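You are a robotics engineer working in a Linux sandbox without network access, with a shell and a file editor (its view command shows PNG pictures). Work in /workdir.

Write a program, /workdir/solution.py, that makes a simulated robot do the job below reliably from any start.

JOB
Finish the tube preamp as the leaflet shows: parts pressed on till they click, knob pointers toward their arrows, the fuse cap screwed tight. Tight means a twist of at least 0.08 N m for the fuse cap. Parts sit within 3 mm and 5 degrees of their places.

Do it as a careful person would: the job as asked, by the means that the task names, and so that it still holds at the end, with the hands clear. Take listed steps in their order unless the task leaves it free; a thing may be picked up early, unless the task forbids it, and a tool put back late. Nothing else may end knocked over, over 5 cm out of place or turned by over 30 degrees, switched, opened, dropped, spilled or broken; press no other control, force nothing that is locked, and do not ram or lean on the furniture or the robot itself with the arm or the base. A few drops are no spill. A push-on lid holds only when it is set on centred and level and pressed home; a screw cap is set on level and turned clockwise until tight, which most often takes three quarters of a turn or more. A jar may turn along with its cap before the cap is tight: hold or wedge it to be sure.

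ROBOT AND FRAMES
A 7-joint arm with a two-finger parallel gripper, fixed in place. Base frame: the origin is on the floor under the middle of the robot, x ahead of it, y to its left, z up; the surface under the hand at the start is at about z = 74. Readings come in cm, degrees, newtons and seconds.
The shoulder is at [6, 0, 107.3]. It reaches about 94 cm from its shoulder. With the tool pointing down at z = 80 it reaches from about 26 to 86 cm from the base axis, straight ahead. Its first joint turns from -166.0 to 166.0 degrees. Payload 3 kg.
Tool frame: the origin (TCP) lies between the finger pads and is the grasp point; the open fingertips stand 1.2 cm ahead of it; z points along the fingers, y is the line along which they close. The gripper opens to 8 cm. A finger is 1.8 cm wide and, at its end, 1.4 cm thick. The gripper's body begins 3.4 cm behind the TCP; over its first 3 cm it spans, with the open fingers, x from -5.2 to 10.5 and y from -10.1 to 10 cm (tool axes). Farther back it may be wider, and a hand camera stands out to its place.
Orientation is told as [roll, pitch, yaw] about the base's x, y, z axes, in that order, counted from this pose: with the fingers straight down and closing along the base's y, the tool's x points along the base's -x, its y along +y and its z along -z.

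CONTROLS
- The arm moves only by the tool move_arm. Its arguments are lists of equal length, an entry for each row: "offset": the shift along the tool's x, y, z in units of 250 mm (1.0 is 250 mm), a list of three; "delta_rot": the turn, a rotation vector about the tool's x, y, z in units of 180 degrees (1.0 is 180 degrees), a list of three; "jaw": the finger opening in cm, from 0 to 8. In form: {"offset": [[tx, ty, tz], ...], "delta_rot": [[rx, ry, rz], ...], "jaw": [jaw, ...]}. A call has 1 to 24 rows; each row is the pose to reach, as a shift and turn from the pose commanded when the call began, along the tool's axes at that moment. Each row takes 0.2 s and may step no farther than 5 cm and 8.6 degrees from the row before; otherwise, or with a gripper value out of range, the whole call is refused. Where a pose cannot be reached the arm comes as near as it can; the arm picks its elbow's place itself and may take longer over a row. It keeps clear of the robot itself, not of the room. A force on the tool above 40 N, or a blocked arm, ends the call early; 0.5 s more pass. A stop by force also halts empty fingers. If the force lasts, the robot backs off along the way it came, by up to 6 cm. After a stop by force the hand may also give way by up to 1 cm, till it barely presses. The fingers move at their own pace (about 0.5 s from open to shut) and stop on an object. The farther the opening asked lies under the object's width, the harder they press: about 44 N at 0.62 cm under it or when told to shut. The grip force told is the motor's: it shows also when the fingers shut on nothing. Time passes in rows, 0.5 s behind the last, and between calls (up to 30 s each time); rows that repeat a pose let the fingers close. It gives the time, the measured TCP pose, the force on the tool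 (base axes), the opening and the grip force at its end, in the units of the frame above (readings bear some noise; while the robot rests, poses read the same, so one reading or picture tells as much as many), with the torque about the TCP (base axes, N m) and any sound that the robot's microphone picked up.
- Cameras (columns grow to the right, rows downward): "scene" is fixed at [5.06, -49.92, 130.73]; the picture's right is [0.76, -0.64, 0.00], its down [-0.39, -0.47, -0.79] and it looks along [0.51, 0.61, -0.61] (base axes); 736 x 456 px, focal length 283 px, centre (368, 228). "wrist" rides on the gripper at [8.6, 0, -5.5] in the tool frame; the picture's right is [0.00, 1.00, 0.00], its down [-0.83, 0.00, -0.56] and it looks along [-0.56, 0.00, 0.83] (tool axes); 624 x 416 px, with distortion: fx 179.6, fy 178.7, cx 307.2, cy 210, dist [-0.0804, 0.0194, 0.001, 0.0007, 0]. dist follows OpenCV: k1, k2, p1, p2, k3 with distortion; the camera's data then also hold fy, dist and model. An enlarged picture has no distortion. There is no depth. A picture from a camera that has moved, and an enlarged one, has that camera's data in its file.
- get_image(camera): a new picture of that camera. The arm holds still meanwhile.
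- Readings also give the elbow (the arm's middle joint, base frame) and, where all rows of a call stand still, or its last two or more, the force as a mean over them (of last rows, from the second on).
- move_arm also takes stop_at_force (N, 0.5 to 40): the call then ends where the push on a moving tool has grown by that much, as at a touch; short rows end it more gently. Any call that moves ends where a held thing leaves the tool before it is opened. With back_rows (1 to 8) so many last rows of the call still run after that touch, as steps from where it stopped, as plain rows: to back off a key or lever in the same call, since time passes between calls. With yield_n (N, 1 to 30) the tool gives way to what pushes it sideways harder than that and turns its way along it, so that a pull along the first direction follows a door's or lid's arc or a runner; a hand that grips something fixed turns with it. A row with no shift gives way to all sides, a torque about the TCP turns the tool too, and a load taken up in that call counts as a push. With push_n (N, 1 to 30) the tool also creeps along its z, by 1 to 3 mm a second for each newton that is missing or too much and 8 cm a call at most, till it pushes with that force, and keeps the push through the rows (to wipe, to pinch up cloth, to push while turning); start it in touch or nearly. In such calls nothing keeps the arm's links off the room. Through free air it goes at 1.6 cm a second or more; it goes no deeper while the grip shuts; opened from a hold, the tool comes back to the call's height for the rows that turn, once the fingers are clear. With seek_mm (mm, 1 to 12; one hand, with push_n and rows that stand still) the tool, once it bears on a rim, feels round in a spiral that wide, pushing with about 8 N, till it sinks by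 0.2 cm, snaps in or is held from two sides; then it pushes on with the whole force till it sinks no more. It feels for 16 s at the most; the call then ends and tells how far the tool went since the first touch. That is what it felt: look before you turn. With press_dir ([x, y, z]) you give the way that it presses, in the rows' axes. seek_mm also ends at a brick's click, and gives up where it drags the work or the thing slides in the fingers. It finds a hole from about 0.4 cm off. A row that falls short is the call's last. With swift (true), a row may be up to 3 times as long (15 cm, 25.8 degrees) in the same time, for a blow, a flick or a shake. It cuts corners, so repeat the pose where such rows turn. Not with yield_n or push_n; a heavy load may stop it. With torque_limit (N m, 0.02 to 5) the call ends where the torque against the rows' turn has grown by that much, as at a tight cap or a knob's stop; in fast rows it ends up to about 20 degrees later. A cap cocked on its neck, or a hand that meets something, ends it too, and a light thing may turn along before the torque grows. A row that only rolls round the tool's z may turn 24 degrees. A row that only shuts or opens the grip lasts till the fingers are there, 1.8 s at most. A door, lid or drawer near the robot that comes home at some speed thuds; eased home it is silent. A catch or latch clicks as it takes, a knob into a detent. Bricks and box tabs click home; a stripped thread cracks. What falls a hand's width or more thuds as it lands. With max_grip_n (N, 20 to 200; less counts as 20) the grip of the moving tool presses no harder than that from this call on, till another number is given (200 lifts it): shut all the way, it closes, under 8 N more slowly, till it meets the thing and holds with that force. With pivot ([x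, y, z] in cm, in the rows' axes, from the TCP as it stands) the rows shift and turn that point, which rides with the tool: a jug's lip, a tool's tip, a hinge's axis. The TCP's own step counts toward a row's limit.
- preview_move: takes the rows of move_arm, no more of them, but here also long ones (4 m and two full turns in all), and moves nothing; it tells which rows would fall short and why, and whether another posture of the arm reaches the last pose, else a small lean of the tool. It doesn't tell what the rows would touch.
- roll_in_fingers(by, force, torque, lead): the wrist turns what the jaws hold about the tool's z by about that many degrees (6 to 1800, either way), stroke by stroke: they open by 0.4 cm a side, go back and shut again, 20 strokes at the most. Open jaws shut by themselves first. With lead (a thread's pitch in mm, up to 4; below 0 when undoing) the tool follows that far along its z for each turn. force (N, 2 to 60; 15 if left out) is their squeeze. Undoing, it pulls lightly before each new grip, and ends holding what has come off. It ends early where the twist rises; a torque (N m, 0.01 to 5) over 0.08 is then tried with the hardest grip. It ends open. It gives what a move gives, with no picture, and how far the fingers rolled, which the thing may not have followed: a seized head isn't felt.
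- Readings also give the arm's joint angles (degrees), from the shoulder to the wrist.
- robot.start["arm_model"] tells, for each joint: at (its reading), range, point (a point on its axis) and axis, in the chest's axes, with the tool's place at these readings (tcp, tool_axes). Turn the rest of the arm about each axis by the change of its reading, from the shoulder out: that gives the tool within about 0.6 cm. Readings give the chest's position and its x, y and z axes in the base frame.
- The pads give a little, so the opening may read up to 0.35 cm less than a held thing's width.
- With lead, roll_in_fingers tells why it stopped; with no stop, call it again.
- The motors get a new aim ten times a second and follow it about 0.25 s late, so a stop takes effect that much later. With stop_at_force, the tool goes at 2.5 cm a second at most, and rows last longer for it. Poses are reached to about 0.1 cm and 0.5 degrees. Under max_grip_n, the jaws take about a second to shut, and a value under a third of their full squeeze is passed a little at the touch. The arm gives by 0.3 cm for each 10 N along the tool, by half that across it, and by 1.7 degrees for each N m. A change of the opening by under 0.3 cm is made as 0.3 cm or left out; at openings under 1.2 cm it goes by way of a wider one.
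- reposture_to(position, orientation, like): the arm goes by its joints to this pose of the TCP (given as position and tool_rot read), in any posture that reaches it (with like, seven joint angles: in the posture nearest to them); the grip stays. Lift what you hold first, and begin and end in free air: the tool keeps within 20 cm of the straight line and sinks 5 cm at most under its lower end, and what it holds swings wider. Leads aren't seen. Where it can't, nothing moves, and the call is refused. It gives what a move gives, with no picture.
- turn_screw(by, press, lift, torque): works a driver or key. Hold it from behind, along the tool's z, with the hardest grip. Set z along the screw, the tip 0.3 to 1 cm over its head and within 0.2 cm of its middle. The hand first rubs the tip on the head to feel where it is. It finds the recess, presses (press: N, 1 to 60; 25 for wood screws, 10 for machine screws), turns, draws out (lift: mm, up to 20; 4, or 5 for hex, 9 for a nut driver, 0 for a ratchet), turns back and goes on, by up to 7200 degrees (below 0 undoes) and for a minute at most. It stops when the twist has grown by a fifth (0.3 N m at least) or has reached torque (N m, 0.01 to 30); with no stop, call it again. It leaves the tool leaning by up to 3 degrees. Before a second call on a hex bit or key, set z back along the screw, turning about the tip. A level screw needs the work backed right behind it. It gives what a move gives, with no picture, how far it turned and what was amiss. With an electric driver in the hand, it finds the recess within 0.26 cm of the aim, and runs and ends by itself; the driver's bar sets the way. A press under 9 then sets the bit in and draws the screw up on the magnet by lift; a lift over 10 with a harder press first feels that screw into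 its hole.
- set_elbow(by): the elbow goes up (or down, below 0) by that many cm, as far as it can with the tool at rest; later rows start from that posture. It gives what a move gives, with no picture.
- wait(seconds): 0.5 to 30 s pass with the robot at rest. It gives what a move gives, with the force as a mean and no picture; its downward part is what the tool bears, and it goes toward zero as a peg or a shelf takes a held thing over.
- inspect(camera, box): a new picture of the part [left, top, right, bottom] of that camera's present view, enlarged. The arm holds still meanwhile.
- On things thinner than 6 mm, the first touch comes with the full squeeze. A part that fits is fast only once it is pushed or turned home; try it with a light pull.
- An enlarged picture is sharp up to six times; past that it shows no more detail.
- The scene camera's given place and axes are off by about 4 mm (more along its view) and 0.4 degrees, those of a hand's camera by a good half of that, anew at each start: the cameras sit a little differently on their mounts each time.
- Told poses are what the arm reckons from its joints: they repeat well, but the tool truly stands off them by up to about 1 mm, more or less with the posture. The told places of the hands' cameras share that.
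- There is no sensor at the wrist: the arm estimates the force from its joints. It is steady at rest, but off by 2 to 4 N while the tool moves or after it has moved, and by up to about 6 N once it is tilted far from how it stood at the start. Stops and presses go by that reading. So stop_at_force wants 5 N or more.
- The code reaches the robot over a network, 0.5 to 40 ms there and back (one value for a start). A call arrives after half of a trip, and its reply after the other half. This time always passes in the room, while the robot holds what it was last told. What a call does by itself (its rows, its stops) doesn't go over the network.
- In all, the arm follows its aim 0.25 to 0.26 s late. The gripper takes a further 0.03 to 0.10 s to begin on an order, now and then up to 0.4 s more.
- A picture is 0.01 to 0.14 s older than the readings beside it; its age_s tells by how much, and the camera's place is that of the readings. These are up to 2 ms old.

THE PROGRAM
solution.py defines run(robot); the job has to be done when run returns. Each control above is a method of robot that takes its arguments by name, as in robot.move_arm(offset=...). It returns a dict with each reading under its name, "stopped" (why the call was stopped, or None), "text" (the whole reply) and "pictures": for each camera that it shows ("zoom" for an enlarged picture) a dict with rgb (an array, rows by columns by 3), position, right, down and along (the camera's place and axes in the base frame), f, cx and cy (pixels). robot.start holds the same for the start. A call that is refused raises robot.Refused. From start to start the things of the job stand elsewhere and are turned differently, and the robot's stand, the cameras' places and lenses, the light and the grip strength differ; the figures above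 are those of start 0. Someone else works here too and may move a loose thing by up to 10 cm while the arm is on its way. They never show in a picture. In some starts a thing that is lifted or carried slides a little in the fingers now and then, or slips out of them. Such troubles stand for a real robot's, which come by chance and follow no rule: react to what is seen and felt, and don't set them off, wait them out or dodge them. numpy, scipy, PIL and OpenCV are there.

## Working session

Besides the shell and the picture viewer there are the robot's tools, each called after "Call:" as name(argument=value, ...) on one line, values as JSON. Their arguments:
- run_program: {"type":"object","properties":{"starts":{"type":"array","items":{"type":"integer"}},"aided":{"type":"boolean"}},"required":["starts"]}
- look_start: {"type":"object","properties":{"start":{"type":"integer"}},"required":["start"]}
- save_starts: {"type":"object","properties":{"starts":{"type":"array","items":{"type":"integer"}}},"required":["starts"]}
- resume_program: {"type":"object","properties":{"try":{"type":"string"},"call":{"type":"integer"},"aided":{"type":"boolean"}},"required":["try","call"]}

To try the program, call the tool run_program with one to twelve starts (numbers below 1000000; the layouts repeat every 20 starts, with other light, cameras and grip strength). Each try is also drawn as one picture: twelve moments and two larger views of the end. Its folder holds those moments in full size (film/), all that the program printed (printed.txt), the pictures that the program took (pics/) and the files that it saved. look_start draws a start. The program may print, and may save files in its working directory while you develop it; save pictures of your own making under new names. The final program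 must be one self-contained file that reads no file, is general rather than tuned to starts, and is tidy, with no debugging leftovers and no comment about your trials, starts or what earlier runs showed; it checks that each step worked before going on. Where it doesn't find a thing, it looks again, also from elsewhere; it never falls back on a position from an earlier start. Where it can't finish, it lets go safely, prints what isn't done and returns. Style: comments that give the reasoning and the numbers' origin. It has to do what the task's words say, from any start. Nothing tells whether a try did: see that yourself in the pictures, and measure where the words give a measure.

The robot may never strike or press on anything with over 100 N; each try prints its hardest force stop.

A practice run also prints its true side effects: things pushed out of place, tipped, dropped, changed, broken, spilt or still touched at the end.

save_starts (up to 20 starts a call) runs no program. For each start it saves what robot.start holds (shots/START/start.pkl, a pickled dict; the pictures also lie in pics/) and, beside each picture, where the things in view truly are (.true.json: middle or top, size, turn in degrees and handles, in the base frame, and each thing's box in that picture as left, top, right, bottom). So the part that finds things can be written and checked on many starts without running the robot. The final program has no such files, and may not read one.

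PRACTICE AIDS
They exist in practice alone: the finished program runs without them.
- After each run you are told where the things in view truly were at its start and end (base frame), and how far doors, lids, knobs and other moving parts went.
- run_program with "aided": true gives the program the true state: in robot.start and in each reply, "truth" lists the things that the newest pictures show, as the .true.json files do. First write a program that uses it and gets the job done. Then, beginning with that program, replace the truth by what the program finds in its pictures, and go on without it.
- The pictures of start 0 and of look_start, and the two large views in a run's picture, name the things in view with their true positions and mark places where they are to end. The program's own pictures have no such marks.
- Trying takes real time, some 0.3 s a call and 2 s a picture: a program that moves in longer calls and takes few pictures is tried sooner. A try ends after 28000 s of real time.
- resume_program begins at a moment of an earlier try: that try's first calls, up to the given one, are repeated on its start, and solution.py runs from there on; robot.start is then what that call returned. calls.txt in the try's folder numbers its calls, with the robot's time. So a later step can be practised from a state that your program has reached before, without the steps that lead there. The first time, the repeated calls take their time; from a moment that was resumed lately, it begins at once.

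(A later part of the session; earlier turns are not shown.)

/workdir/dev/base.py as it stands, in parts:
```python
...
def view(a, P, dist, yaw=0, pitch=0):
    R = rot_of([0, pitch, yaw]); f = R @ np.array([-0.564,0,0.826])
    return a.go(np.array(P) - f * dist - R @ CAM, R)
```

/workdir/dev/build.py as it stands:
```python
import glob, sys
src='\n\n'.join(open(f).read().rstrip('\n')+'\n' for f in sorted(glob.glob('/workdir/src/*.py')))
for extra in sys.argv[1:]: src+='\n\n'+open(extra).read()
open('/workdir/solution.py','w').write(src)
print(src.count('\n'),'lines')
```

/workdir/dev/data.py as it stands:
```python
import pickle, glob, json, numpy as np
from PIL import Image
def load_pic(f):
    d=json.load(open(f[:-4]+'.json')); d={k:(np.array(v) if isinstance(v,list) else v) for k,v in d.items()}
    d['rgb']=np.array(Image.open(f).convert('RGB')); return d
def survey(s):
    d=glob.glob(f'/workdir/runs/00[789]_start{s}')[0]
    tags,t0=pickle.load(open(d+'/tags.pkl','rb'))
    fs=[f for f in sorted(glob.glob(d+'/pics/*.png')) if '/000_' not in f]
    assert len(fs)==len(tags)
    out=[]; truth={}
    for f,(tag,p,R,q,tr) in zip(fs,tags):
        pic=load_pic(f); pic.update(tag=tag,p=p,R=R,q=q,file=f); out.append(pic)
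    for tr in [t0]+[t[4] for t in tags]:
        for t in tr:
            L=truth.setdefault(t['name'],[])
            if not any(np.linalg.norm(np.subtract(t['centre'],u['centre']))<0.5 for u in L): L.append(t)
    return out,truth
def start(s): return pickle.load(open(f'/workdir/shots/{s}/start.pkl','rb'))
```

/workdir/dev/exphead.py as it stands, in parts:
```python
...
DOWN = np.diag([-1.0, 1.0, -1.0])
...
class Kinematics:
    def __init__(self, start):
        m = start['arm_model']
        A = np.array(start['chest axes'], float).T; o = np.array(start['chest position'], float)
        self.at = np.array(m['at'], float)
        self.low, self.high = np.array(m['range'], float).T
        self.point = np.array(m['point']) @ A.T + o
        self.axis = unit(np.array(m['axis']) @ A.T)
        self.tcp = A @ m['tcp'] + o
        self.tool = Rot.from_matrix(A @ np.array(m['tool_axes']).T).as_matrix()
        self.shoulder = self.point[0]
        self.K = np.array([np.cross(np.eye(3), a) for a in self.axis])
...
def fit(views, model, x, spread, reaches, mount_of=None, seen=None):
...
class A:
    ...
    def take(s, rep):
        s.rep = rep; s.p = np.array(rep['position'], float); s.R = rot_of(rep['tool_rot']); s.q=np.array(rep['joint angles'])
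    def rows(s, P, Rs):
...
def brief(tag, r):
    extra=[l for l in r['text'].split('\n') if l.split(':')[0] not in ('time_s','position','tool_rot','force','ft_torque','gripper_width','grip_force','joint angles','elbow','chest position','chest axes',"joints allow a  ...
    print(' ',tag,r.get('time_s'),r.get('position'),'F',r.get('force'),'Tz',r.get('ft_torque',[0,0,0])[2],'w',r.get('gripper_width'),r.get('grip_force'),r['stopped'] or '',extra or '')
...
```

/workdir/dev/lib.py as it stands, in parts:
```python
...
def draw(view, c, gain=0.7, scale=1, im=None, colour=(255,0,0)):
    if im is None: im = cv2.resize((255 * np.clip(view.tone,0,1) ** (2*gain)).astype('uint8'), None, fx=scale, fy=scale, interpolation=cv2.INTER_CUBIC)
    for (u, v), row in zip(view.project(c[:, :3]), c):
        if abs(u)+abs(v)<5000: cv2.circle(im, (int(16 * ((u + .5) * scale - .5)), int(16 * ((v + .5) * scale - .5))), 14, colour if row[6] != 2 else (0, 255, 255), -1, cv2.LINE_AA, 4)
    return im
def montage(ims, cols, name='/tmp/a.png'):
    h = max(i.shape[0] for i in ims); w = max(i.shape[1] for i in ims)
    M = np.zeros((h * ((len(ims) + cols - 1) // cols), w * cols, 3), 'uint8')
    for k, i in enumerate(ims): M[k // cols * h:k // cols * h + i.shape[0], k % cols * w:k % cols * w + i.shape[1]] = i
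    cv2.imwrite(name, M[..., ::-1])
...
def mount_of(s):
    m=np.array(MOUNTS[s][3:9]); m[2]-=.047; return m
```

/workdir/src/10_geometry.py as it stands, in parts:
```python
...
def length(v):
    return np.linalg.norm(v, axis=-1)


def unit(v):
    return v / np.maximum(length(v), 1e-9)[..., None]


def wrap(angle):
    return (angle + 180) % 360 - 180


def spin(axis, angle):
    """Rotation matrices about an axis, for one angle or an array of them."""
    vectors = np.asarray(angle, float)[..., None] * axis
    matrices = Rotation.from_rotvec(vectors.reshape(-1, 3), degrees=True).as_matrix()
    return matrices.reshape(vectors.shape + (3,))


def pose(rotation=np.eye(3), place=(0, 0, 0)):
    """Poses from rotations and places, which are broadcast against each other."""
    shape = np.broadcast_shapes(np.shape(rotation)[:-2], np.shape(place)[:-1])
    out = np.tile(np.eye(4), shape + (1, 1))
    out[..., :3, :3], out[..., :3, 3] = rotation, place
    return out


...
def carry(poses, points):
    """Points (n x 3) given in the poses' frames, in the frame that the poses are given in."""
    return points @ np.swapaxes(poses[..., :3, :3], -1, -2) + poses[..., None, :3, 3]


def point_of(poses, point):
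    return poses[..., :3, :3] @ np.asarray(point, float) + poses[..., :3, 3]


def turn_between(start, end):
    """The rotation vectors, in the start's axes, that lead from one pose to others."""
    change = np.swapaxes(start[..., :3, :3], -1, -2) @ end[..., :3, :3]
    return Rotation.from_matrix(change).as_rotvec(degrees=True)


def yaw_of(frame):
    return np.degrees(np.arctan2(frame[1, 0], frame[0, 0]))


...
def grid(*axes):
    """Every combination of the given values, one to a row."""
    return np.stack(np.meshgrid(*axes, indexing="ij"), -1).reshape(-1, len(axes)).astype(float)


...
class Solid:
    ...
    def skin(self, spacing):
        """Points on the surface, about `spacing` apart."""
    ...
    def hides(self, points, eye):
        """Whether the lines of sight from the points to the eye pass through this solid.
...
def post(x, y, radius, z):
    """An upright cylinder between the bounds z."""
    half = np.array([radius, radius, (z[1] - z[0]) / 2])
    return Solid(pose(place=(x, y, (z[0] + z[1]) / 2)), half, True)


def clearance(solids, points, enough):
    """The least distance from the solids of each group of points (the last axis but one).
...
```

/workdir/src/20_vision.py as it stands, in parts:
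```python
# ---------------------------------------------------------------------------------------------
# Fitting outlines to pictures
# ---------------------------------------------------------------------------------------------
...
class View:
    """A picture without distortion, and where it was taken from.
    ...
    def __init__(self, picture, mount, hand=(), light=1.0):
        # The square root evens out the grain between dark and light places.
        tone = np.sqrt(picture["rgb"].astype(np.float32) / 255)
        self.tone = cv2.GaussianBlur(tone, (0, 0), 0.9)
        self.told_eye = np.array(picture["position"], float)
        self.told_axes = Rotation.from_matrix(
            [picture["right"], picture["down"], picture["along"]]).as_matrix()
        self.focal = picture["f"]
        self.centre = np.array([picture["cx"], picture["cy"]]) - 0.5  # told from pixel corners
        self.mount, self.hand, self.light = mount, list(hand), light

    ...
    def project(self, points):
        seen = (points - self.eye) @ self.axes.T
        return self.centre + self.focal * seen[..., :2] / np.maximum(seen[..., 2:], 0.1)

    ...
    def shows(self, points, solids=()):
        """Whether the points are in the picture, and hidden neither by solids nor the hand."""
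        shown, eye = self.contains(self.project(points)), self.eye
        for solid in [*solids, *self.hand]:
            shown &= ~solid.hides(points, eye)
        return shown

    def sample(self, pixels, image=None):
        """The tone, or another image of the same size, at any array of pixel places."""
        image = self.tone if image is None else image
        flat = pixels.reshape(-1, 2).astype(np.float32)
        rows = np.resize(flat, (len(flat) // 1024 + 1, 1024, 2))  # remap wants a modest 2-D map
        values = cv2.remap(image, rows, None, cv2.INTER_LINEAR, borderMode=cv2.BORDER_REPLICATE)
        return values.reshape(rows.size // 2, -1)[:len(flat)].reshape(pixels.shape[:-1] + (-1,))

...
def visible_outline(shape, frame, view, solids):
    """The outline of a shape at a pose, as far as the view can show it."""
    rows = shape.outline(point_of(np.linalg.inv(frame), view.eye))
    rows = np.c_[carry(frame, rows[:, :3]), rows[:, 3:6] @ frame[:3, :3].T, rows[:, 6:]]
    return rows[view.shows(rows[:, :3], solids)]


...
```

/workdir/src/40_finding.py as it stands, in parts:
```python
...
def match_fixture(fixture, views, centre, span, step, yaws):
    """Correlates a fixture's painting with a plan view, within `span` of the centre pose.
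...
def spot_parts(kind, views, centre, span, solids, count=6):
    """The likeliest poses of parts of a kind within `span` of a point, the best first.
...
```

```bash
cd /workdir; cat >> dev/lib.py <<'E'
FIX=pickle.load(open('/workdir/dev/fixtures.pkl','rb'))
TUBES=pickle.load(open('/workdir/dev/tubes.pkl','rb'))
def fixture_solids(s): return [o.at(FIX[s][fx.name]) for fx in (BENCH,CHASSIS,TUBE_TRAY,FITTINGS_TRAY,LEAFLET) for o in fx.solids]
def light_of(s,V,solids):
    P=carry(FIX[s]['bench'],grid(np.arange(-38,15,2),np.arange(-45,44,2),[0.01]))
    L=carry(np.linalg.inv(FIX[s]['bench']),P); P=P[~((L[:,0]<3)&(L[:,1]>-16)&(L[:,1]<32))]
    return np.median(np.vstack([v.sample(v.project(P[v.shows(P+Z*.2,solids)])) for v in V]),0)/WOOD
E
cat > /tmp/t2.py <<'E'
exec(open('/workdir/dev/lib.py').read())
res={}
for s in range(20):
    pics,T=data.survey(s); m=mount_of(s); t0=time.time(); solids=fixture_solids(s)
    light=light_of(s,[View(p,m) for p in pics if p['tag']=='over'],solids)
    V=[View(p,m,light=light) for p in pics if p['tag']=='tray']
    for t in T['tube shield']: solids+=[o.at(pose(place=[*t['centre'][:2],74.5])) for o in SHIELD.solids]
    found=spot_parts(SMALL_TUBE,V,FIX[s]['tube tray'][:3,3],26,solids,8); res[s]=found
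    txt=''
    for F,sc in found:
        d=min(length(point_of(F,SMALL_TUBE.middle)-t['centre']) for t in T['small tube']); txt+=f' {sc:.2f}'+(f'*({d:.1f})' if d<1.5 else '')
    print(s,len(V),light,txt,f't{time.time()-t0:.1f}')
pickle.dump(res,open('/tmp/spot.pkl','wb'))
E
python3 /tmp/t2.py
```

```text
0 4 [0.93 0.96 1.01]  0.40*(0.1) 0.34 0.32*(0.9) 0.32*(0.2) 0.26 0.25 0.24 0.24 t4.4
1 4 [1.06 1.12 1.18]  0.29 0.27 0.26*(0.2) 0.25*(0.6) 0.25 0.24 0.23 0.23 t4.7
2 4 [1.02 0.98 0.96]  0.35*(0.3) 0.33 0.29*(0.3) 0.26 0.26 0.25 0.25 0.25 t4.7
3 4 [0.99 1.01 1.08]  0.38*(0.6) 0.31 0.29 0.28 0.26 0.25*(0.2) 0.25 0.25 t4.4
4 4 [1.01 1.02 1.04]  0.37*(0.7) 0.34*(0.2) 0.26 0.25*(0.5) 0.24 0.24 0.24 0.23 t4.7
5 4 [1.05 1.08 1.12]  0.43*(0.1) 0.41*(0.3) 0.31 0.28 0.25 0.25 0.24 0.24 t4.1
6 4 [1.07 1.08 1.09]  0.44*(0.2) 0.38*(0.2) 0.34 0.34*(0.2) 0.26 0.24 0.23 0.22 t5.3
7 4 [0.97 0.98 1.06]  0.37*(0.3) 0.31 0.27 0.26*(0.3) 0.26 0.25*(0.5) 0.25 0.25 t4.5
8 4 [1.06 1.1  1.15]  0.44 0.33*(0.2) 0.27 0.27*(0.8) 0.26 0.24 0.23 0.22 t4.6
9 4 [0.98 1.02 1.09]  0.32*(0.3) 0.30 0.29 0.26 0.26*(0.3) 0.25*(0.4) 0.24 0.24 t4.6
10 4 [0.95 0.95 0.98]  0.48 0.38*(0.8) 0.33 0.28 0.27*(0.8) 0.25 0.24 0.23 t3.7
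11 4 [1.17 1.14 1.15]  0.37*(0.1) 0.28*(0.6) 0.28 0.27 0.25 0.25*(0.5) 0.24 0.24 t4.8
12 4 [1.06 1.05 1.06]  0.43*(1.3) 0.32*(0.8) 0.28 0.28 0.26 0.25 0.25 0.24*(1.5) t4.2
13 4 [0.97 0.99 1.04]  0.46*(0.1) 0.42*(0.2) 0.38 0.29*(0.3) 0.24 0.24 0.23 0.23 t4.7
14 4 [1.05 1.09 1.16]  0.35 0.32*(0.1) 0.31*(0.2) 0.30 0.30 0.29*(0.6) 0.27 0.27 t4.4
15 2 [1.05 1.09 1.14]  0.43*(0.1) 0.38 0.37*(0.1) 0.34 0.32 0.31 0.30 0.29 t2.4
16 4 [0.98 1.   1.01]  0.35*(0.5) 0.31*(0.5) 0.29*(0.7) 0.25 0.25 0.24 0.24 0.24 t4.9
17 4 [1.08 1.1  1.13]  0.33 0.31*(0.7) 0.29 0.29 0.27 0.26*(0.6) 0.26 0.25 t4.3
18 4 [1.07 1.08 1.13]  0.38*(0.8) 0.37*(0.8) 0.37 0.27 0.26 0.25 0.25 0.24 t4.3
19 4 [1.03 1.06 1.1 ]  0.37*(0.2) 0.25 0.25 0.24 0.24 0.24 0.23 0.23*(0.2) t4.4
```

```bash
cd /workdir; cat > /tmp/t3.py <<'E'
exec(open('/workdir/dev/lib.py').read())
res=pickle.load(open('/tmp/spot.pkl','rb')); ims=[]
for s in map(int,sys.argv[1:]):
    pics,T=data.survey(s); m=mount_of(s); V=[View(p,m) for p in pics if p['tag']=='tray']
    v=V[0]; im=None
    for k,(F,sc) in enumerate(res[s]):
        im=draw(v,visible_outline(SMALL_TUBE,F,v,[])[::2],im=im,scale=1.25); u=v.project(point_of(F,SMALL_TUBE.middle))*1.25
        cv2.putText(im,f'{k}',(int(u[0])+14,int(u[1])),0,.6,(255,255,0),2)
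    ims.append(im)
montage(ims,2)
E
python3 /tmp/t3.py 1 8 10 17
```

```text
(no output)
```

View /tmp/a.png

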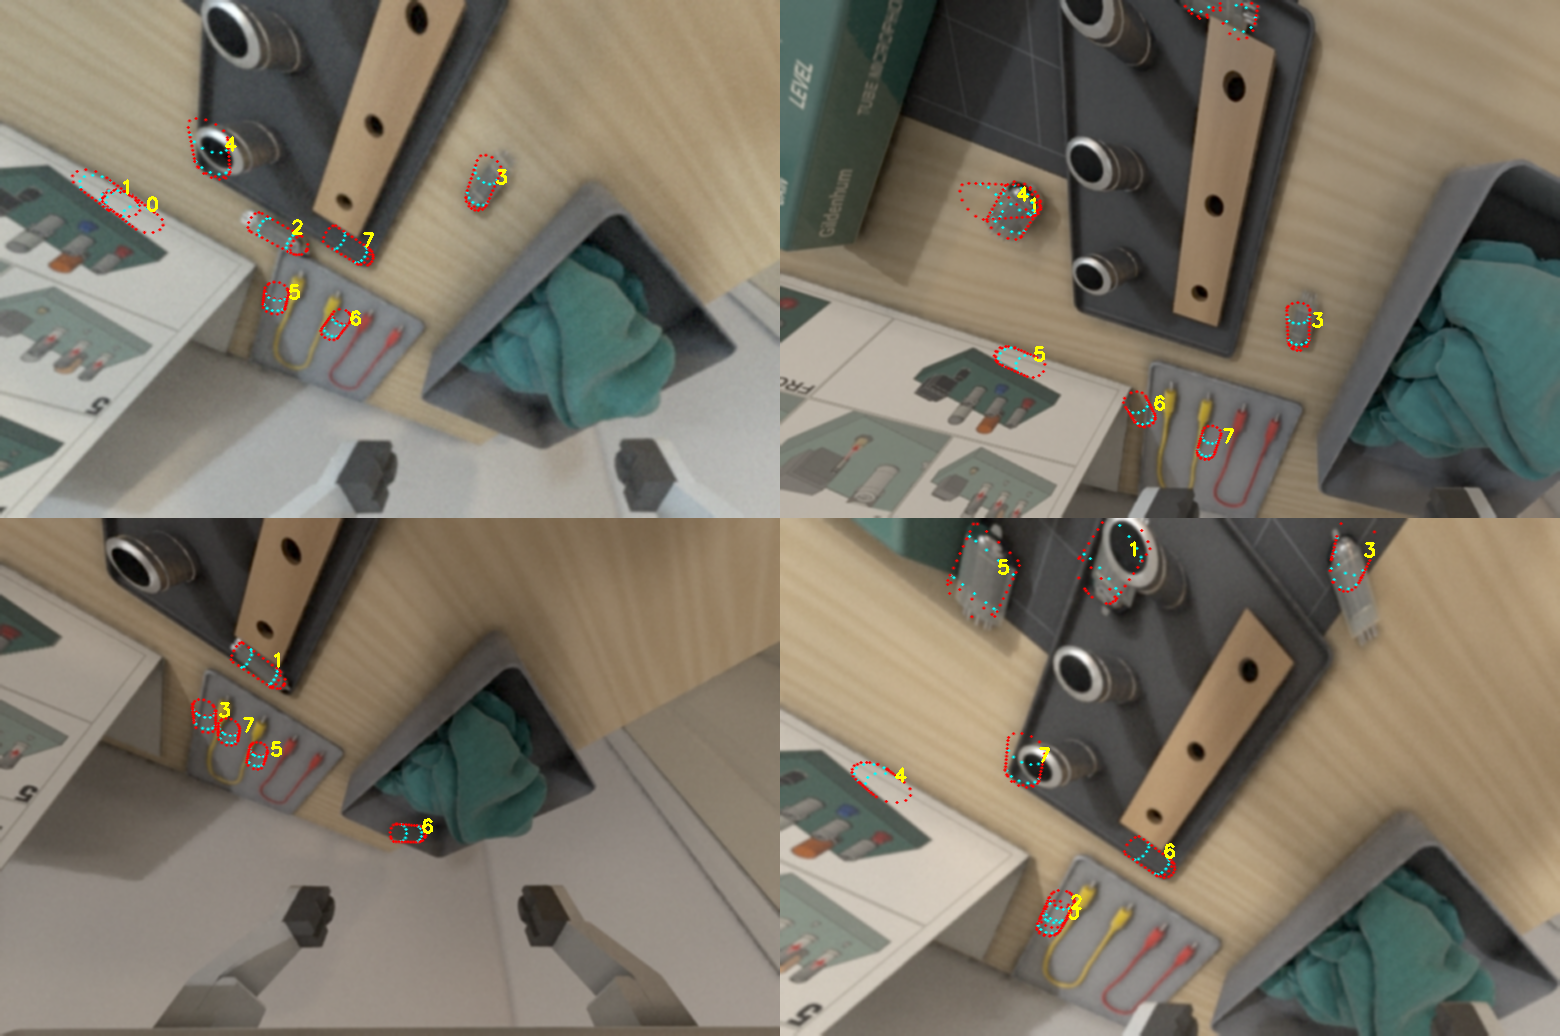

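```bash
cd /workdir; cat > src/50_arm.py <<'E'
# ---------------------------------------------------------------------------------------------
# The robot
# ---------------------------------------------------------------------------------------------

class Trouble(Exception):
    """A step went wrong in a way that another attempt may mend."""


OPEN = 8.0
FORCE_STEP = 10  # a touch; the force reading wanders by up to 4 N either way while moving

# The hand in the tool frame: its body, a box on one side, the camera and its bracket on the
# other, then the wrist with its handle.
HAND = [box((-2.3, 2.3), (-10.2, 10.2), (-6, -3.4)), box((-3.2, 3.2), (-10.2, 10.2), (-11, -6)),
        box((-5.2, -2.3), (-1.7, 1.7), (-8.2, -4.3)), box((7.3, 10.7), (-1.6, 1.6), (-8.3, -5)),
        box((2.5, 8), (-1.6, 1.6), (-9.6, -7.2)),
        post(0, 0, 5, (-30, -11)), box((-3, 3), (-9, 0), (-16, -11))]
HAND_SKIN = [solid.skin(spacing) for solid, spacing in zip(HAND, (1, 1.6, 1, 1, 1.6, 2.5, 2))]
FOREARM_RADIUS = 8


def fingers(inner, outer=None):
    """The room that the fingers, which thicken toward the hand, take between two openings."""
    outer = inner if outer is None else outer
    return [box((-0.9, 0.9), sorted([side * inner / 2, side * (outer / 2 + thick)]), z)
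            for thick, z in ((1.45, (-0.6, 1.2)), (2.05, (-1.5, -0.6)), (2.6, (-3.4, -1.5)))
            for side in (1, -1)]


def room_for(skins, tools, solids, enough):
    """The clearance of point clouds that ride on the tool, at each of its poses."""
    return np.min([clearance(solids, carry(tools, skin), enough) for skin in skins], 0)


class Kinematics:
    """The arm's model, to tell ahead which poses it reaches and by which way."""

    def __init__(self, start):
        model = start["arm_model"]
        chest = pose(np.transpose(start["chest axes"]), start["chest position"])
        self.zero = np.array(model["at"], float)
        self.low, self.high = np.array(model["range"], float).T + [[4], [-4]]
        self.low[3] = 36  # straighter than this, the elbow no longer adds to the reach
        self.points = carry(chest, np.array(model["point"]))
        self.axes = unit(np.array(model["axis"]) @ chest[:3, :3].T)
        tool_axes = Rotation.from_matrix(np.transpose(model["tool_axes"])).as_matrix()
        self.tool = chest @ pose(tool_axes, model["tcp"])
        self.shoulder = self.points[0]

    def forward(self, joints):
        """For rows of joint angles: the tool's poses, and each joint's place and axis."""
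        chain, points, axes = pose(), [], []
        for point, axis, angle in zip(self.points, self.axes, (joints - self.zero).T):
            rotation = spin(axis, angle)
            chain = chain @ pose(rotation, point - rotation @ point)
            points.append(point_of(chain, point))
            axes.append(chain[:, :3, :3] @ axis)
        return chain @ self.tool, np.stack(points, 1), np.stack(axes, 1)

    def bearing(self, places):
        return np.degrees(np.arctan2(*(places - self.shoulder).T[1::-1]))

    def solve(self, tools, joints=None):
        """Joint angles for tool poses, by damped least squares; and which are reached."""
        if joints is None:  # the elbow up, the arm toward the goal, the hand turned to suit
            joints = np.tile([0.0, 20, 0, 110, 0, 50, 0], (len(tools), 1))
            yaw = np.degrees(np.arctan2(-tools[:, 1, 0] - tools[:, 0, 1],
                                        tools[:, 1, 1] - tools[:, 0, 0]))
            middle = (self.low[6] + self.high[6]) / 2
            joints[:, 0] = self.bearing(tools[:, :3, 3])
            joints[:, 6] = middle + wrap(joints[:, 0] - yaw - middle)
        joints = np.clip(np.broadcast_to(joints, (len(tools), 7)), self.low, self.high)
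        lever = 20  # cm of shift that count as much as a radian
        for _ in range(40):
            now, points, axes = self.forward(joints)
            turn = Rotation.from_matrix(tools[:, :3, :3] @ now[:, :3, :3].transpose(0, 2, 1))
            error = np.c_[tools[:, :3, 3] - now[:, :3, 3], lever * turn.as_rotvec()]
            if length(error).max() < 0.01:
                break
            effect = np.dstack([np.cross(axes, now[:, None, :3, 3] - points), lever * axes])
            for _ in range(2):  # the second time without the joints that ran into a limit
                damped = effect.transpose(0, 2, 1) @ effect + np.eye(6)
                step = np.degrees(effect @ np.linalg.solve(damped, error[..., None]))[..., 0]
                effect[np.where(step < 0, joints <= self.low, joints >= self.high)] = 0
            step /= np.maximum(1, np.abs(step).max(1, keepdims=True) / 15)
            joints = np.clip(joints + step, self.low, self.high)
        return joints, length(error) < 0.05

    def ease(self, joints):
        """How far the joint nearest to a limit is from it."""
        return np.minimum(joints - self.low, self.high - joints).min(-1)

    def forearm_room(self, joints, solids):
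        points = self.forward(joints)[1]
        bones = points[:, 4:5] + np.linspace(0, 1, 5)[:, None] * (points[:, 3:4] - points[:, 4:5])
        return clearance(solids, bones, 2 * FOREARM_RADIUS) - FOREARM_RADIUS


def straight_line(start, end, step, turn_step=6):
    """Poses from one pose (left out) to another, no farther apart than the steps."""
    way, turn = end[:3, 3] - start[:3, 3], turn_between(start, end)
    count = int(max(length(way) / step, length(turn) / turn_step)) + 1
    share = np.arange(1, count + 1) / count
    return pose(start[:3, :3] @ spin(turn, share), start[:3, 3] + share[:, None] * way)


class Arm:
    """The robot's controls in terms of poses, and its latest readings."""

    def __init__(self, robot):
        self.robot = robot
        self.model = Kinematics(robot.start)
        self.sounds = []
        self.note(robot.start)
        self.jaw = self.width
        self.mount, self.light = np.zeros(6), np.ones(3)
        self.optics = robot.start["pictures"]["wrist"]
        axes = np.transpose([self.optics[name] for name in ("right", "down", "along")])
        self.lens = np.linalg.inv(self.tool) @ pose(axes, self.optics["position"])

    def note(self, reply):
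        rotation = Rotation.from_euler("xyz", reply["tool_rot"], degrees=True).as_matrix()
        self.tool = pose(rotation @ DOWN, reply["position"])
        self.joints = np.array(reply["joint angles"], float)
        self.width, self.stopped = reply["gripper_width"], reply["stopped"]
        self.force = np.array(reply.get("mean force", reply["force"]))
        self.sounds.append(str(reply.get("heard", "")))

    def heard(self, sound, since):
        return any(sound in sounds for sounds in self.sounds[since:])

    def rows(self, tools):
        """Tool poses as the rows of a call.

        They are told from the measured pose, while the arm counts them from the commanded one,
        so each call also takes out the error that the one before has left.
        """
        offsets = (tools[:, :3, 3] - self.tool[:3, 3]) @ self.tool[:3, :3]
        return dict(offset=(offsets / 25).tolist(), jaw=[float(self.jaw)] * len(tools),
                    delta_rot=(turn_between(self.tool, tools) / 180).tolist())

    def follow(self, tools, **options):
        """Runs through tool poses; returns False where a call was stopped."""
        # 20 rows of 7 degrees stay under the half turn that a rotation vector can tell.
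        for rows in np.array_split(tools, -(-len(tools) // 20)):
            self.note(self.robot.move_arm(**self.rows(rows), **options))
            if self.stopped:
                return False
        return True

    def move(self, goal, step=1.5, **options):
        return self.follow(straight_line(self.tool, goal, step), **options)

    def stay(self, rows, **options):
        self.follow(np.tile(self.tool, (rows, 1, 1)), **options)

    def set_jaw(self, opening, **options):
        self.jaw = opening
        self.stay(3, **options)

    def misses(self, goal, distance, angle):
        return (length(goal[:3, 3] - self.tool[:3, 3]) > distance
                or length(turn_between(self.tool, goal)) > angle)

    def settle(self, goal):
        """Moves to a pose and trims away what the joints' friction leaves, about 0.1 cm."""
        for _ in range(4):
            if not self.move(goal) or not self.misses(goal, 0.06, 0.4):
                return

    def feel_to(self, goal):
        """Moves slowly, ready to stop at a touch; returns whether it got there."""
        for _ in range(2):  # a stop that the noise has caused does not come twice in a row
            if self.move(goal, 0.5, stop_at_force=FORCE_STEP):
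                break
        return not self.misses(goal, 0.3, 2)

    def reposture(self, goal, joints):
        angles = Rotation.from_matrix(goal[:3, :3] @ DOWN).as_euler("xyz", degrees=True)
        self.note(self.robot.reposture_to(position=goal[:3, 3].tolist(),
                                          orientation=angles.tolist(), like=joints.tolist()))

    def look(self, point, radius):
        """An enlarged wrist picture of what lies within `radius` of a point."""
        optics = self.optics
        height, width = optics["rgb"].shape[:2]
        seen = point_of(np.linalg.inv(self.tool @ self.lens), point)
        depth = max(seen[2], 1)
        spread = (seen[:2] ** 2).sum() / depth ** 2
        bent = seen[:2] / depth * (1 + optics["dist"][0] * spread + optics["dist"][1] * spread ** 2)
        # Enlarging more than six times shows no more.
        half = np.clip(optics["f"] * radius / depth, height / 12, height / 2)
        half = half * np.array([width / height, 1])
        middle = np.clip(optics["f"] * bent + (optics["cx"], optics["cy"]),
                         half, (width, height) - half)
        corners = np.rint(np.r_[middle - half, middle + half]).astype(int)
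        reply = self.robot.inspect(camera="wrist", box=corners.tolist())
        hand = [solid.at(self.tool) for solid in fingers(self.width) + HAND[:1]]
        return View(reply["pictures"]["zoom"], self.mount, hand, self.light)
E
cat > src/60_planning.py <<'E'
# ---------------------------------------------------------------------------------------------
# Planning
# ---------------------------------------------------------------------------------------------

@dataclass(eq=False)
class Part:
    kind: Kind
    frame: np.ndarray  # where it was last seen
    lost: bool = False  # no longer there
    socket: tuple = None  # where it is installed

    @property
    def middle(self):
        return point_of(self.frame, self.kind.middle)

    @property
    def upright(self):
        return self.frame[2, 2] > 0.98


class World:
    """Where the fixtures and the parts are, and what the hand holds."""

    def __init__(self):
        self.fixtures, self.parts = {}, []
        self.held, self.in_hand = None, None  # a part, and its pose in the tool frame

    def solids(self, without=None):
        things = list(self.fixtures.items())
        things += [(part.kind, part.frame) for part in self.parts
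                   if not part.lost and part not in (without, self.held)]
        return [solid.at(frame) for shape, frame in things for solid in shape.solids]

    def loose(self, kind=None):
        return [part for part in self.parts if part.socket is None and kind in (None, part.kind)]

    def seat(self, socket, height):
        """The pose of a part whose foot is that high over the deck, at a socket."""
        return self.fixtures[CHASSIS] @ pose(place=(*socket, DECK + height))


TRAVEL_ROOM = 2.5  # kept from everything while the arm moves fast
HOVER = 7.0  # the hand comes down on a part, or with one, from this far above
MOST_TILT = 66  # beyond this, the hand's body dips below the fingertips


@dataclass
class Move:
    """How to take a part and where to bring it: the part's poses and the tool's."""
    part: Part
    grip: np.ndarray  # the tool in the part's frame
    opening: float
    width: float
    goal: np.ndarray
    merit: float


def way_out(tools):
    """As nearly up as the tool can go without its fingers moving toward the part."""
    closing = tools[..., :3, 1]
    return unit(Z - closing[..., 2:] * closing)


class Planner:
    def __init__(self, arm, world):
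        self.arm, self.model, self.world = arm, arm.model, world

    def riders(self):
        """Point clouds of all that moves with the tool."""
        skins = HAND_SKIN + [np.vstack([solid.skin(1) for solid in fingers(self.arm.width)])]
        if self.world.held:
            skins.append(carry(self.world.in_hand, self.world.held.kind.skin))
        return skins

    def route(self, goal, joints):
        """Up, across and down to a pose, as low as is clear; or None.

        The way across is straight in the joints, so that the wrist turns the way it can.
        """
        start, solids, riders = self.arm.tool, self.world.solids(), self.riders()
        for rise in (0, 3, 6, 10, 15, 21):
            ends = np.array([start, goal])
            ends[:, 2, 3] = height = ends[:, 2, 3].max() + rise
            (first, last), _ = self.model.solve(ends, np.array([self.arm.joints, joints]))
            for count in range(1, 200):
                angles = first + np.linspace(0, 1, count + 1)[:, None] * (last - first)
                across = self.model.forward(angles)[0]
                across[:, 2, 3] = np.maximum(across[:, 2, 3], height)
                if (length(np.diff(across[:, :3, 3], axis=0)).max() < 4
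                        and length(turn_between(across[:-1], across[1:])).max() < 7):
                    break
            across[-1] = ends[1]
            if (room_for(riders, across, solids, TRAVEL_ROOM).min() >= TRAVEL_ROOM
                    and self.model.forearm_room(angles, solids).min() > 0):
                return ends[0], across[1:], last
        return None

    def viewpoints(self, points, distance, count, without=None, avoid=()):
        """Tool poses, with their joints, that show the points from `count` different sides."""
        target, solids = points.mean(0), self.world.solids()
        # The camera sees from 12 degrees before the tool's z to the fingers, at 55 behind it.
        margin = np.degrees(np.arctan(length(points - target).max() / distance))
        sights = np.linspace(min(margin - 8, 22), max(50 - margin, 22), 3)
        tilt, yaw, sight, away = grid((0, 15, 30), np.arange(0, 360, 30), sights,
                                      distance * np.array([1, 1.3])).T
        rotations = spin(Z, self.model.bearing(target)) @ spin(Y, -tilt) @ spin(Z, yaw) @ DOWN
        ways = (rotations @ spin(Y, -sight))[:, :, 2]
        eyes = target - away[:, None] * ways
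        tools = pose(rotations, eyes - rotations @ self.arm.lens[:3, 3])
        joints, good = self.model.solve(tools)
        good &= room_for(self.riders(), tools, solids, 2) >= 2
        good &= (self.model.ease(joints) > 2) & (ways[:, 2] < -0.6)
        hidden = np.zeros((len(eyes), len(points)), bool)
        for solid in self.world.solids(without):
            hidden |= solid.hides(np.tile(points, (len(eyes), 1)),
                                  np.repeat(eyes, len(points), 0)).reshape(hidden.shape)
        merit = (-3 * hidden.mean(1) - 2 * ways[:, 2] - away / distance - tilt / 200
                 - np.abs(joints - self.arm.joints).max(1) / 900)
        chosen, taken = [], [unit(target - eye) for eye in avoid]
        while len(chosen) < count and good.any():
            # Two lines of sight tell the depth well from about 40 degrees apart.
            apart = np.min([np.full(len(ways), 0.7)] + [length(ways - way) for way in taken], 0)
            best = np.argmax(np.where(good, merit + 2 * apart, -np.inf))
            chosen.append((tools[best], joints[best]))
            taken.append(ways[best])
            good[best] = False
        return sorted(chosen, key=lambda view: abs(view[1][6] - self.arm.joints[6]))
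E
cat > src/70_looking.py <<'E'
# ---------------------------------------------------------------------------------------------
# Getting about and looking
# ---------------------------------------------------------------------------------------------

class GiveUp(Exception):
    """The job cannot be finished."""


FLAT = np.array([1, 1, 1e-3, 1e-3, 1e-3, 3])  # the spread of a thing that only slides and turns


class Scout:
    """Moves the hand about the bench and keeps the world in step with what the camera sees."""

    def __init__(self, robot):
        self.arm, self.world = Arm(robot), World()
        self.planner = Planner(self.arm, self.world)

    def travel(self, goal, joints=None):
        arm = self.arm
        if joints is None:
            joints = arm.model.solve(goal[None])[0][0]
        route = self.planner.route(goal, joints)
        if route is None:
            raise Trouble("there is no clear way for the hand")
        top, across, last = route
        if arm.misses(top, 0.3, 2):
            arm.move(top, 2.5)
        arm.follow(across)
        if arm.misses(across[-1], 1, 3):
            print("SHORT", arm.stopped, arm.joints, last)
        arm.move(goal, 2.5)

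    def views_of(self, points, distance, count, targets, without=None, avoid=()):
        """Pictures of the targets (point, radius) from each of `count` sides of the points."""
        views = []
        for tool, joints in self.planner.viewpoints(points, distance, count, without, avoid):
            self.travel(tool, joints)
            self.arm.stay(1)  # the picture may be 0.14 s old, so the arm has to be at rest
            views += [self.arm.look(*target) for target in targets]
        if not views:
            raise Trouble("the camera cannot be brought to look there")
        return views

    def scan(self, centre, span, count=3, avoid=()):
        """Pictures that cover the bench within `span` of a point, at 0.07 cm a pixel or finer."""
        centre = np.r_[centre[:2], TABLE + 1]
        tiles = int(np.ceil(span / 15))
        ticks = (np.arange(tiles) - (tiles - 1) / 2) * 2 * span / tiles * 0.85
        targets = [(centre + offset, span / tiles * 1.1) for offset in grid(ticks, ticks, [0])]
        rim = centre + 0.8 * span * spin(Z, np.arange(0, 360, 30)) @ X
        return self.views_of(rim, 20 + 0.6 * span, count, targets, avoid=avoid)

    def place_fixture(self, fixture, views, guess, span, step, yaws, least):
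        """Matches and fits a fixture near a guess; returns whether it was found."""
        frame, likeness = match_fixture(fixture, views, guess, span, step, yaws)
        frame, share = fit(fixture, frame, views, FLAT, (0.5, 0.35, 0.25, 0.15, 0.1, 0.07))
        print(fixture.name, round(likeness, 2), round(share, 2), frame[:2, 3], yaw_of(frame))
        if likeness > least:
            self.world.fixtures[fixture] = frame
        return likeness > least

    def find_bench(self):
        """From the scene camera; failing that, from a sweep of the wrist camera as well."""
        arm = self.arm
        views = [View(arm.robot.start["pictures"]["scene"], np.zeros(6))]
        for turn in (0, 35, -70, None):
            frame, likeness = match_fixture(BENCH, views, pose(place=(40, 0, TABLE)), 70, 2,
                                            range(0, 360, 5))
            if likeness > 0.42:
                self.world.fixtures[BENCH] = frame
                # Till they are measured, the taller things are kept clear of where they belong.
                self.world.fixtures[LEAFLET] = frame @ pose(place=(15, 0, 0))
                return
            if turn is None:
                raise GiveUp("the bench is not in sight")
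            arm.move(pose(spin(Z, turn)) @ arm.tool, 3)
            views.append(arm.look(point_of(arm.tool @ arm.lens, 30 * Z), 99))

    def measure_light(self, views):
        """The light's tint, from the bare wood in front of the leaflet and beside the mat."""
        wood = np.vstack([grid(np.arange(3, 15), np.arange(-40, 40, 2), [0.2]),
                          grid(np.arange(-30, 0, 2), [-22, -20, -18, 34, 36, 38], [0.2])])
        wood, solids = carry(self.world.fixtures[BENCH], wood), self.world.solids()
        tones = [view.sample(view.project(wood))[view.shows(wood, solids)] for view in views]
        self.arm.light[:] = np.median(np.vstack(tones), 0) / WOOD
E
cat > dev/run_survey.py <<'E'
import pickle, time
SAVED = []
_look = Arm.look
TAG = ['']
def look(self, point, radius):
    v = _look(self, point, radius); SAVED.append((TAG[0], self.tool.copy(), self.width, np.array(point))); return v
Arm.look = look
def run(robot):
    np.set_printoptions(precision=2, suppress=True)
    TRUTH = list(robot.start['truth']); _insp = robot.inspect
    def insp(**kw):
        r = _insp(**kw); TRUTH.extend(t for t in r.get('truth', []) if not any(u['name']==t['name'] and length(np.subtract(u['centre'],t['centre']))<.5 for u in TRUTH)); return r
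    robot.inspect = insp
    s = Scout(robot); w = s.world; arm = s.arm
    s.find_bench(); B = w.fixtures[BENCH]
    TAG[0] = 'over'; V = []
    for y in (-22, 22):
        pts = carry(B, grid((-20, 15), (y - 18, y + 18), [1]))
        V += s.views_of(pts, 40, 1, [(point_of(B, (-3, y + dy, 1)), 24) for dy in (-10, 10)])
    s.place_fixture(BENCH, V, B, 4, .7, range(-6, 7), .3); B = w.fixtures[BENCH]
    for fx,at,span,step,yaws in [(CHASSIS,(0,0,0),25,.7,range(0,360,5)),(TUBE_TRAY,(0,25,0),15,.5,range(-30,31,3)),(FITTINGS_TRAY,(0,-25,0),15,.5,range(-30,31,3)),(LEAFLET,(19,0,0),6,.3,range(-10,11))]:
        s.place_fixture(fx, V, B @ pose(place=at), span, step, yaws, .2)
    s.measure_light(V); print('light', arm.light)
    TAG[0] = 'chassis'; C = w.fixtures[CHASSIS]
    V = s.views_of(carry(C, grid((-10, 10), (-6, 6), [DECK + 2])), 21, 4, [(point_of(C, DECK * Z), 12)])
    C, sc = fit(CHASSIS, C, V, FLAT, (.3, .3, .2, .2, .1, .1, .05, .03), [o.at(C) for o in CHASSIS.solids[1:2]], calibrate=True); w.fixtures[CHASSIS] = C
    print('chassis', C[:2, 3], yaw_of(C), sc, arm.mount)
    TAG[0] = 'fittings'; s.scan(w.fixtures[FITTINGS_TRAY][:3, 3], 14, 2)
    TAG[0] = 'scan'; V = s.scan(w.fixtures[TUBE_TRAY][:3, 3], 25)
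    s.place_fixture(TUBE_TRAY, V, w.fixtures[TUBE_TRAY], 2, .3, range(-2, 3), .2)
    for x in (-7.5, -.5, 6.5): w.parts.append(Part(SHIELD, w.fixtures[TUBE_TRAY] @ pose(place=(x, -3.2, .5))))
    found = spot_parts(SMALL_TUBE, V, w.fixtures[TUBE_TRAY][:3, 3], 26, w.solids(), 8)
    mids = [np.array(t['centre']) for t in TRUTH if t['name'] == 'small tube']
    false = [point_of(F, SMALL_TUBE.middle) for F, sc in found if min(length(point_of(F, SMALL_TUBE.middle) - m) for m in mids) > 2.5][:2]
    for k, m in enumerate(mids + false):
        TAG[0] = ('tube' if k < len(mids) else 'false') + str(k)
        try: s.views_of(m + grid((-1.5, 1.5), (-1.5, 1.5), [.8]), 17, 2, [(m, 5)])
        except Trouble as e: print(e)
    pickle.dump(dict(saved=SAVED, truth=TRUTH, mount=arm.mount, light=arm.light, fixtures={k.name: v for k, v in w.fixtures.items()}), open('survey.pkl', 'wb'))
    r = robot.preview_move(offset=[[0,0,.1],[-2.5,0,.3]], delta_rot=[[0,0,0]]*2, jaw=[0,0]); print(r)
    r = robot.preview_move(offset=[[0,0,-.1]], delta_rot=[[0,0,0]], jaw=[0]); print(r)
E
python3 dev/build.py dev/run_survey.py
```

```text
1197 lines
```

Call:
run_program(starts=[1], aided=true)

```text
start 1: the program ran to its end; ended at 124 s after 106 calls; force stops 0; side effects: none; picture: runs/018_start1/film.png
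truly, at the start (base frame, cm): preamp chassis middle [38.4, 48.2, 78.9], turned -43.0 degrees; small tube middle [12.6, 56.1, 75.1], turned -153.0 degrees; small tube middle [14.3, 78.9, 75.1], turned -48.0 degrees; small tube middle [36.3, 81.6, 75.0], turned 44.0 degrees; tube shield middle [22.4, 64.6, 77.2], turned -45.0 degrees; tube shield middle [27.4, 69.5, 77.2], turned -45.0 degrees; tube shield middle [32.3, 74.5, 77.2], turned -45.0 degrees; large tube middle [68.5, 39.7, 78.9], turned -45.0 degrees; plug-in transformer middle [63.8, 44.3, 77.9], turned -45.0 degrees; gain knob middle [58.5, 39.0, 75.5], turned -45.0 degrees; level knob middle [53.6, 34.1, 75.5], turned -45.0 degrees; fuse cap middle [62.5, 33.7, 76.1], turned -45.0 degrees
truly, at the end (base frame, cm): preamp chassis middle [38.4, 48.2, 78.9], turned -43.0 degrees; small tube middle [12.6, 56.1, 75.1], turned -153.0 degrees; small tube middle [14.3, 78.9, 75.1], turned -48.0 degrees; small tube middle [36.3, 81.6, 75.0], turned 44.0 degrees; tube shield middle [22.4, 64.6, 77.2], turned -45.0 degrees; tube shield middle [27.4, 69.5, 77.2], turned -45.0 degrees; tube shield middle [32.3, 74.5, 77.2], turned -45.0 degrees; large tube middle [68.5, 39.7, 78.9], turned -45.0 degrees; plug-in transformer middle [63.8, 44.3, 77.9], turned -45.0 degrees; gain knob middle [58.5, 39.0, 75.5], turned -45.0 degrees; level knob middle [53.6, 34.1, 75.5], turned -45.0 degrees; fuse cap middle [62.5, 33.7, 76.1], turned -45.0 degrees; yellow plug middle [37.9, 87.4, 75.1], turned -45.0 degrees; yellow plug middle [35.1, 90.3, 75.1], turned -45.0 degrees; red plug middle [32.3, 93.1, 75.1], turned -45.0 degrees; yellow patch lead middle [43.4, 95.8, 74.8]
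: 90, 'foot_top_z': [74.5, 75.6]}, {'name': 'yellow patch lead', 'centre': [43.4, 95.8, 74.8], 'corners': [[39.6, 89.1, 75.1], [48.4, 99.1, 74.7], [46.4, 101.2, 74.7], [36.8, 91.9, 75.1]], 'top_z': 75.1}], 'pictures': {}}
{'stopped': None, 'text': 'every row is in reach', 'every row is in reach': '', 'truth': [{'name': 'preamp chassis', 'centre': [38.4, 48.2, 78.9], 'size': [27.0, 16.5, 9.8], 'yaw': -43.0, 'tilt': 0, 'foot_top_z': [74.0, 83.8]}, {'name': 'small tube', 'centre': [12.6, 56.1, 75.1], 'size': [2.1, 2.1, 5.3], 'yaw': -153.0, 'tilt': 90, 'foot_top_z': [73.6, 76.5]}, {'name': 'small tube', 'centre': [14.3, 78.9, 75.1], 'size': [2.1, 2.1, 5.3], 'yaw': -48.0, 'tilt': 90, 'foot_top_z': [73.8, 76.3]}, {'name': 'small tube', 'centre': [36.3, 81.6, 75.0], 'size': [2.1, 2.1, 5.3], 'yaw': 44.0, 'tilt': 90, 'foot_top_z': [73.8, 76.3]}, {'name': 'tube shield', 'centre': [22.4, 64.6, 77.2], 'size': [2.7, 2.7, 5.5], 'yaw': -45.0, 'tilt': 0, 'foot_top_z': [74.5, 80.0]}, {'name': 'tube shield', 'centre': [27.4, 69.5, 77.2], 'size': [2.7, 2.7, 5.5], 'yaw': -45.0, 'tilt': 0, 'foot_top_z': [74.5, 80.0]}, {'name': 'tube shield', 'centre': [32.3, 74.5, 77.2], 'size': [2.7, 2.7, 5.5], 'yaw': -45.0, 'tilt': 0, 'foot_top_z': [74.5, 80.0]}, {'name': 'large tube', 'centre': [68.5, 39.7, 78.9], 'size': [3.2, 3.2, 8.3], 'yaw': -45.0, 'tilt': 0, 'foot_top_z': [74.8, 83.1]}, {'name': 'plug-in transformer', 'centre': [63.8, 44.3, 77.9], 'size': [3.4, 3.4, 6.3], 'yaw': -45.0, 'tilt': 0, 'foot_top_z': [74.8, 81.1]}, {'name': 'gain knob', 'centre': [58.5, 39.0, 75.5], 'size': [2.9, 2.9, 2.0], 'yaw': -45.0, 'tilt': 0, 'foot_top_z': [74.5, 76.5]}, {'name': 'level knob', 'centre': [53.6, 34.1, 75.5], 'size': [2.9, 2.9, 2.0], 'yaw': -45.0, 'tilt': 0, 'foot_top_z': [74.5, 76.5]}, {'name': 'fuse cap',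 'centre': [62.5, 33.7, 76.1], 'size': [2.3, 2.3, 3.2], 'yaw': -45.0, 'tilt': 0, 'foot_top_z': [74.5, 77.7]}, {'name': 'yellow plug', 'centre': [37.9, 87.4, 75.1], 'size': [1.1, 1.1, 5.1], 'yaw': -45.0, 'tilt': 90, 'foot_top_z': [74.5, 75.6]}, {'name': 'yellow plug', 'centre': [35.1, 90.3, 75.1], 'size': [1.1, 1.1, 5.1], 'yaw': -45.0, 'tilt': 90, 'foot_top_z': [74.5, 75.6]}, {'name': 'red plug', 'centre': [32.3, 93.1, 75.1], 'size': [1.1, 1.1, 5.1], 'yaw': -45.0, 'tilt': 90, 'foot_top_z': [74.5, 75.6]}, {'name': 'yellow patch lead', 'centre': [43.4, 95.8, 74.8], 'corners': [[39.6, 89.1, 75.1], [48.4, 99.1, 74.7], [46.4, 101.2, 74.7], [36.8, 91.9, 75.1]], 'top_z': 75.1}], 'pictures': {}}
```

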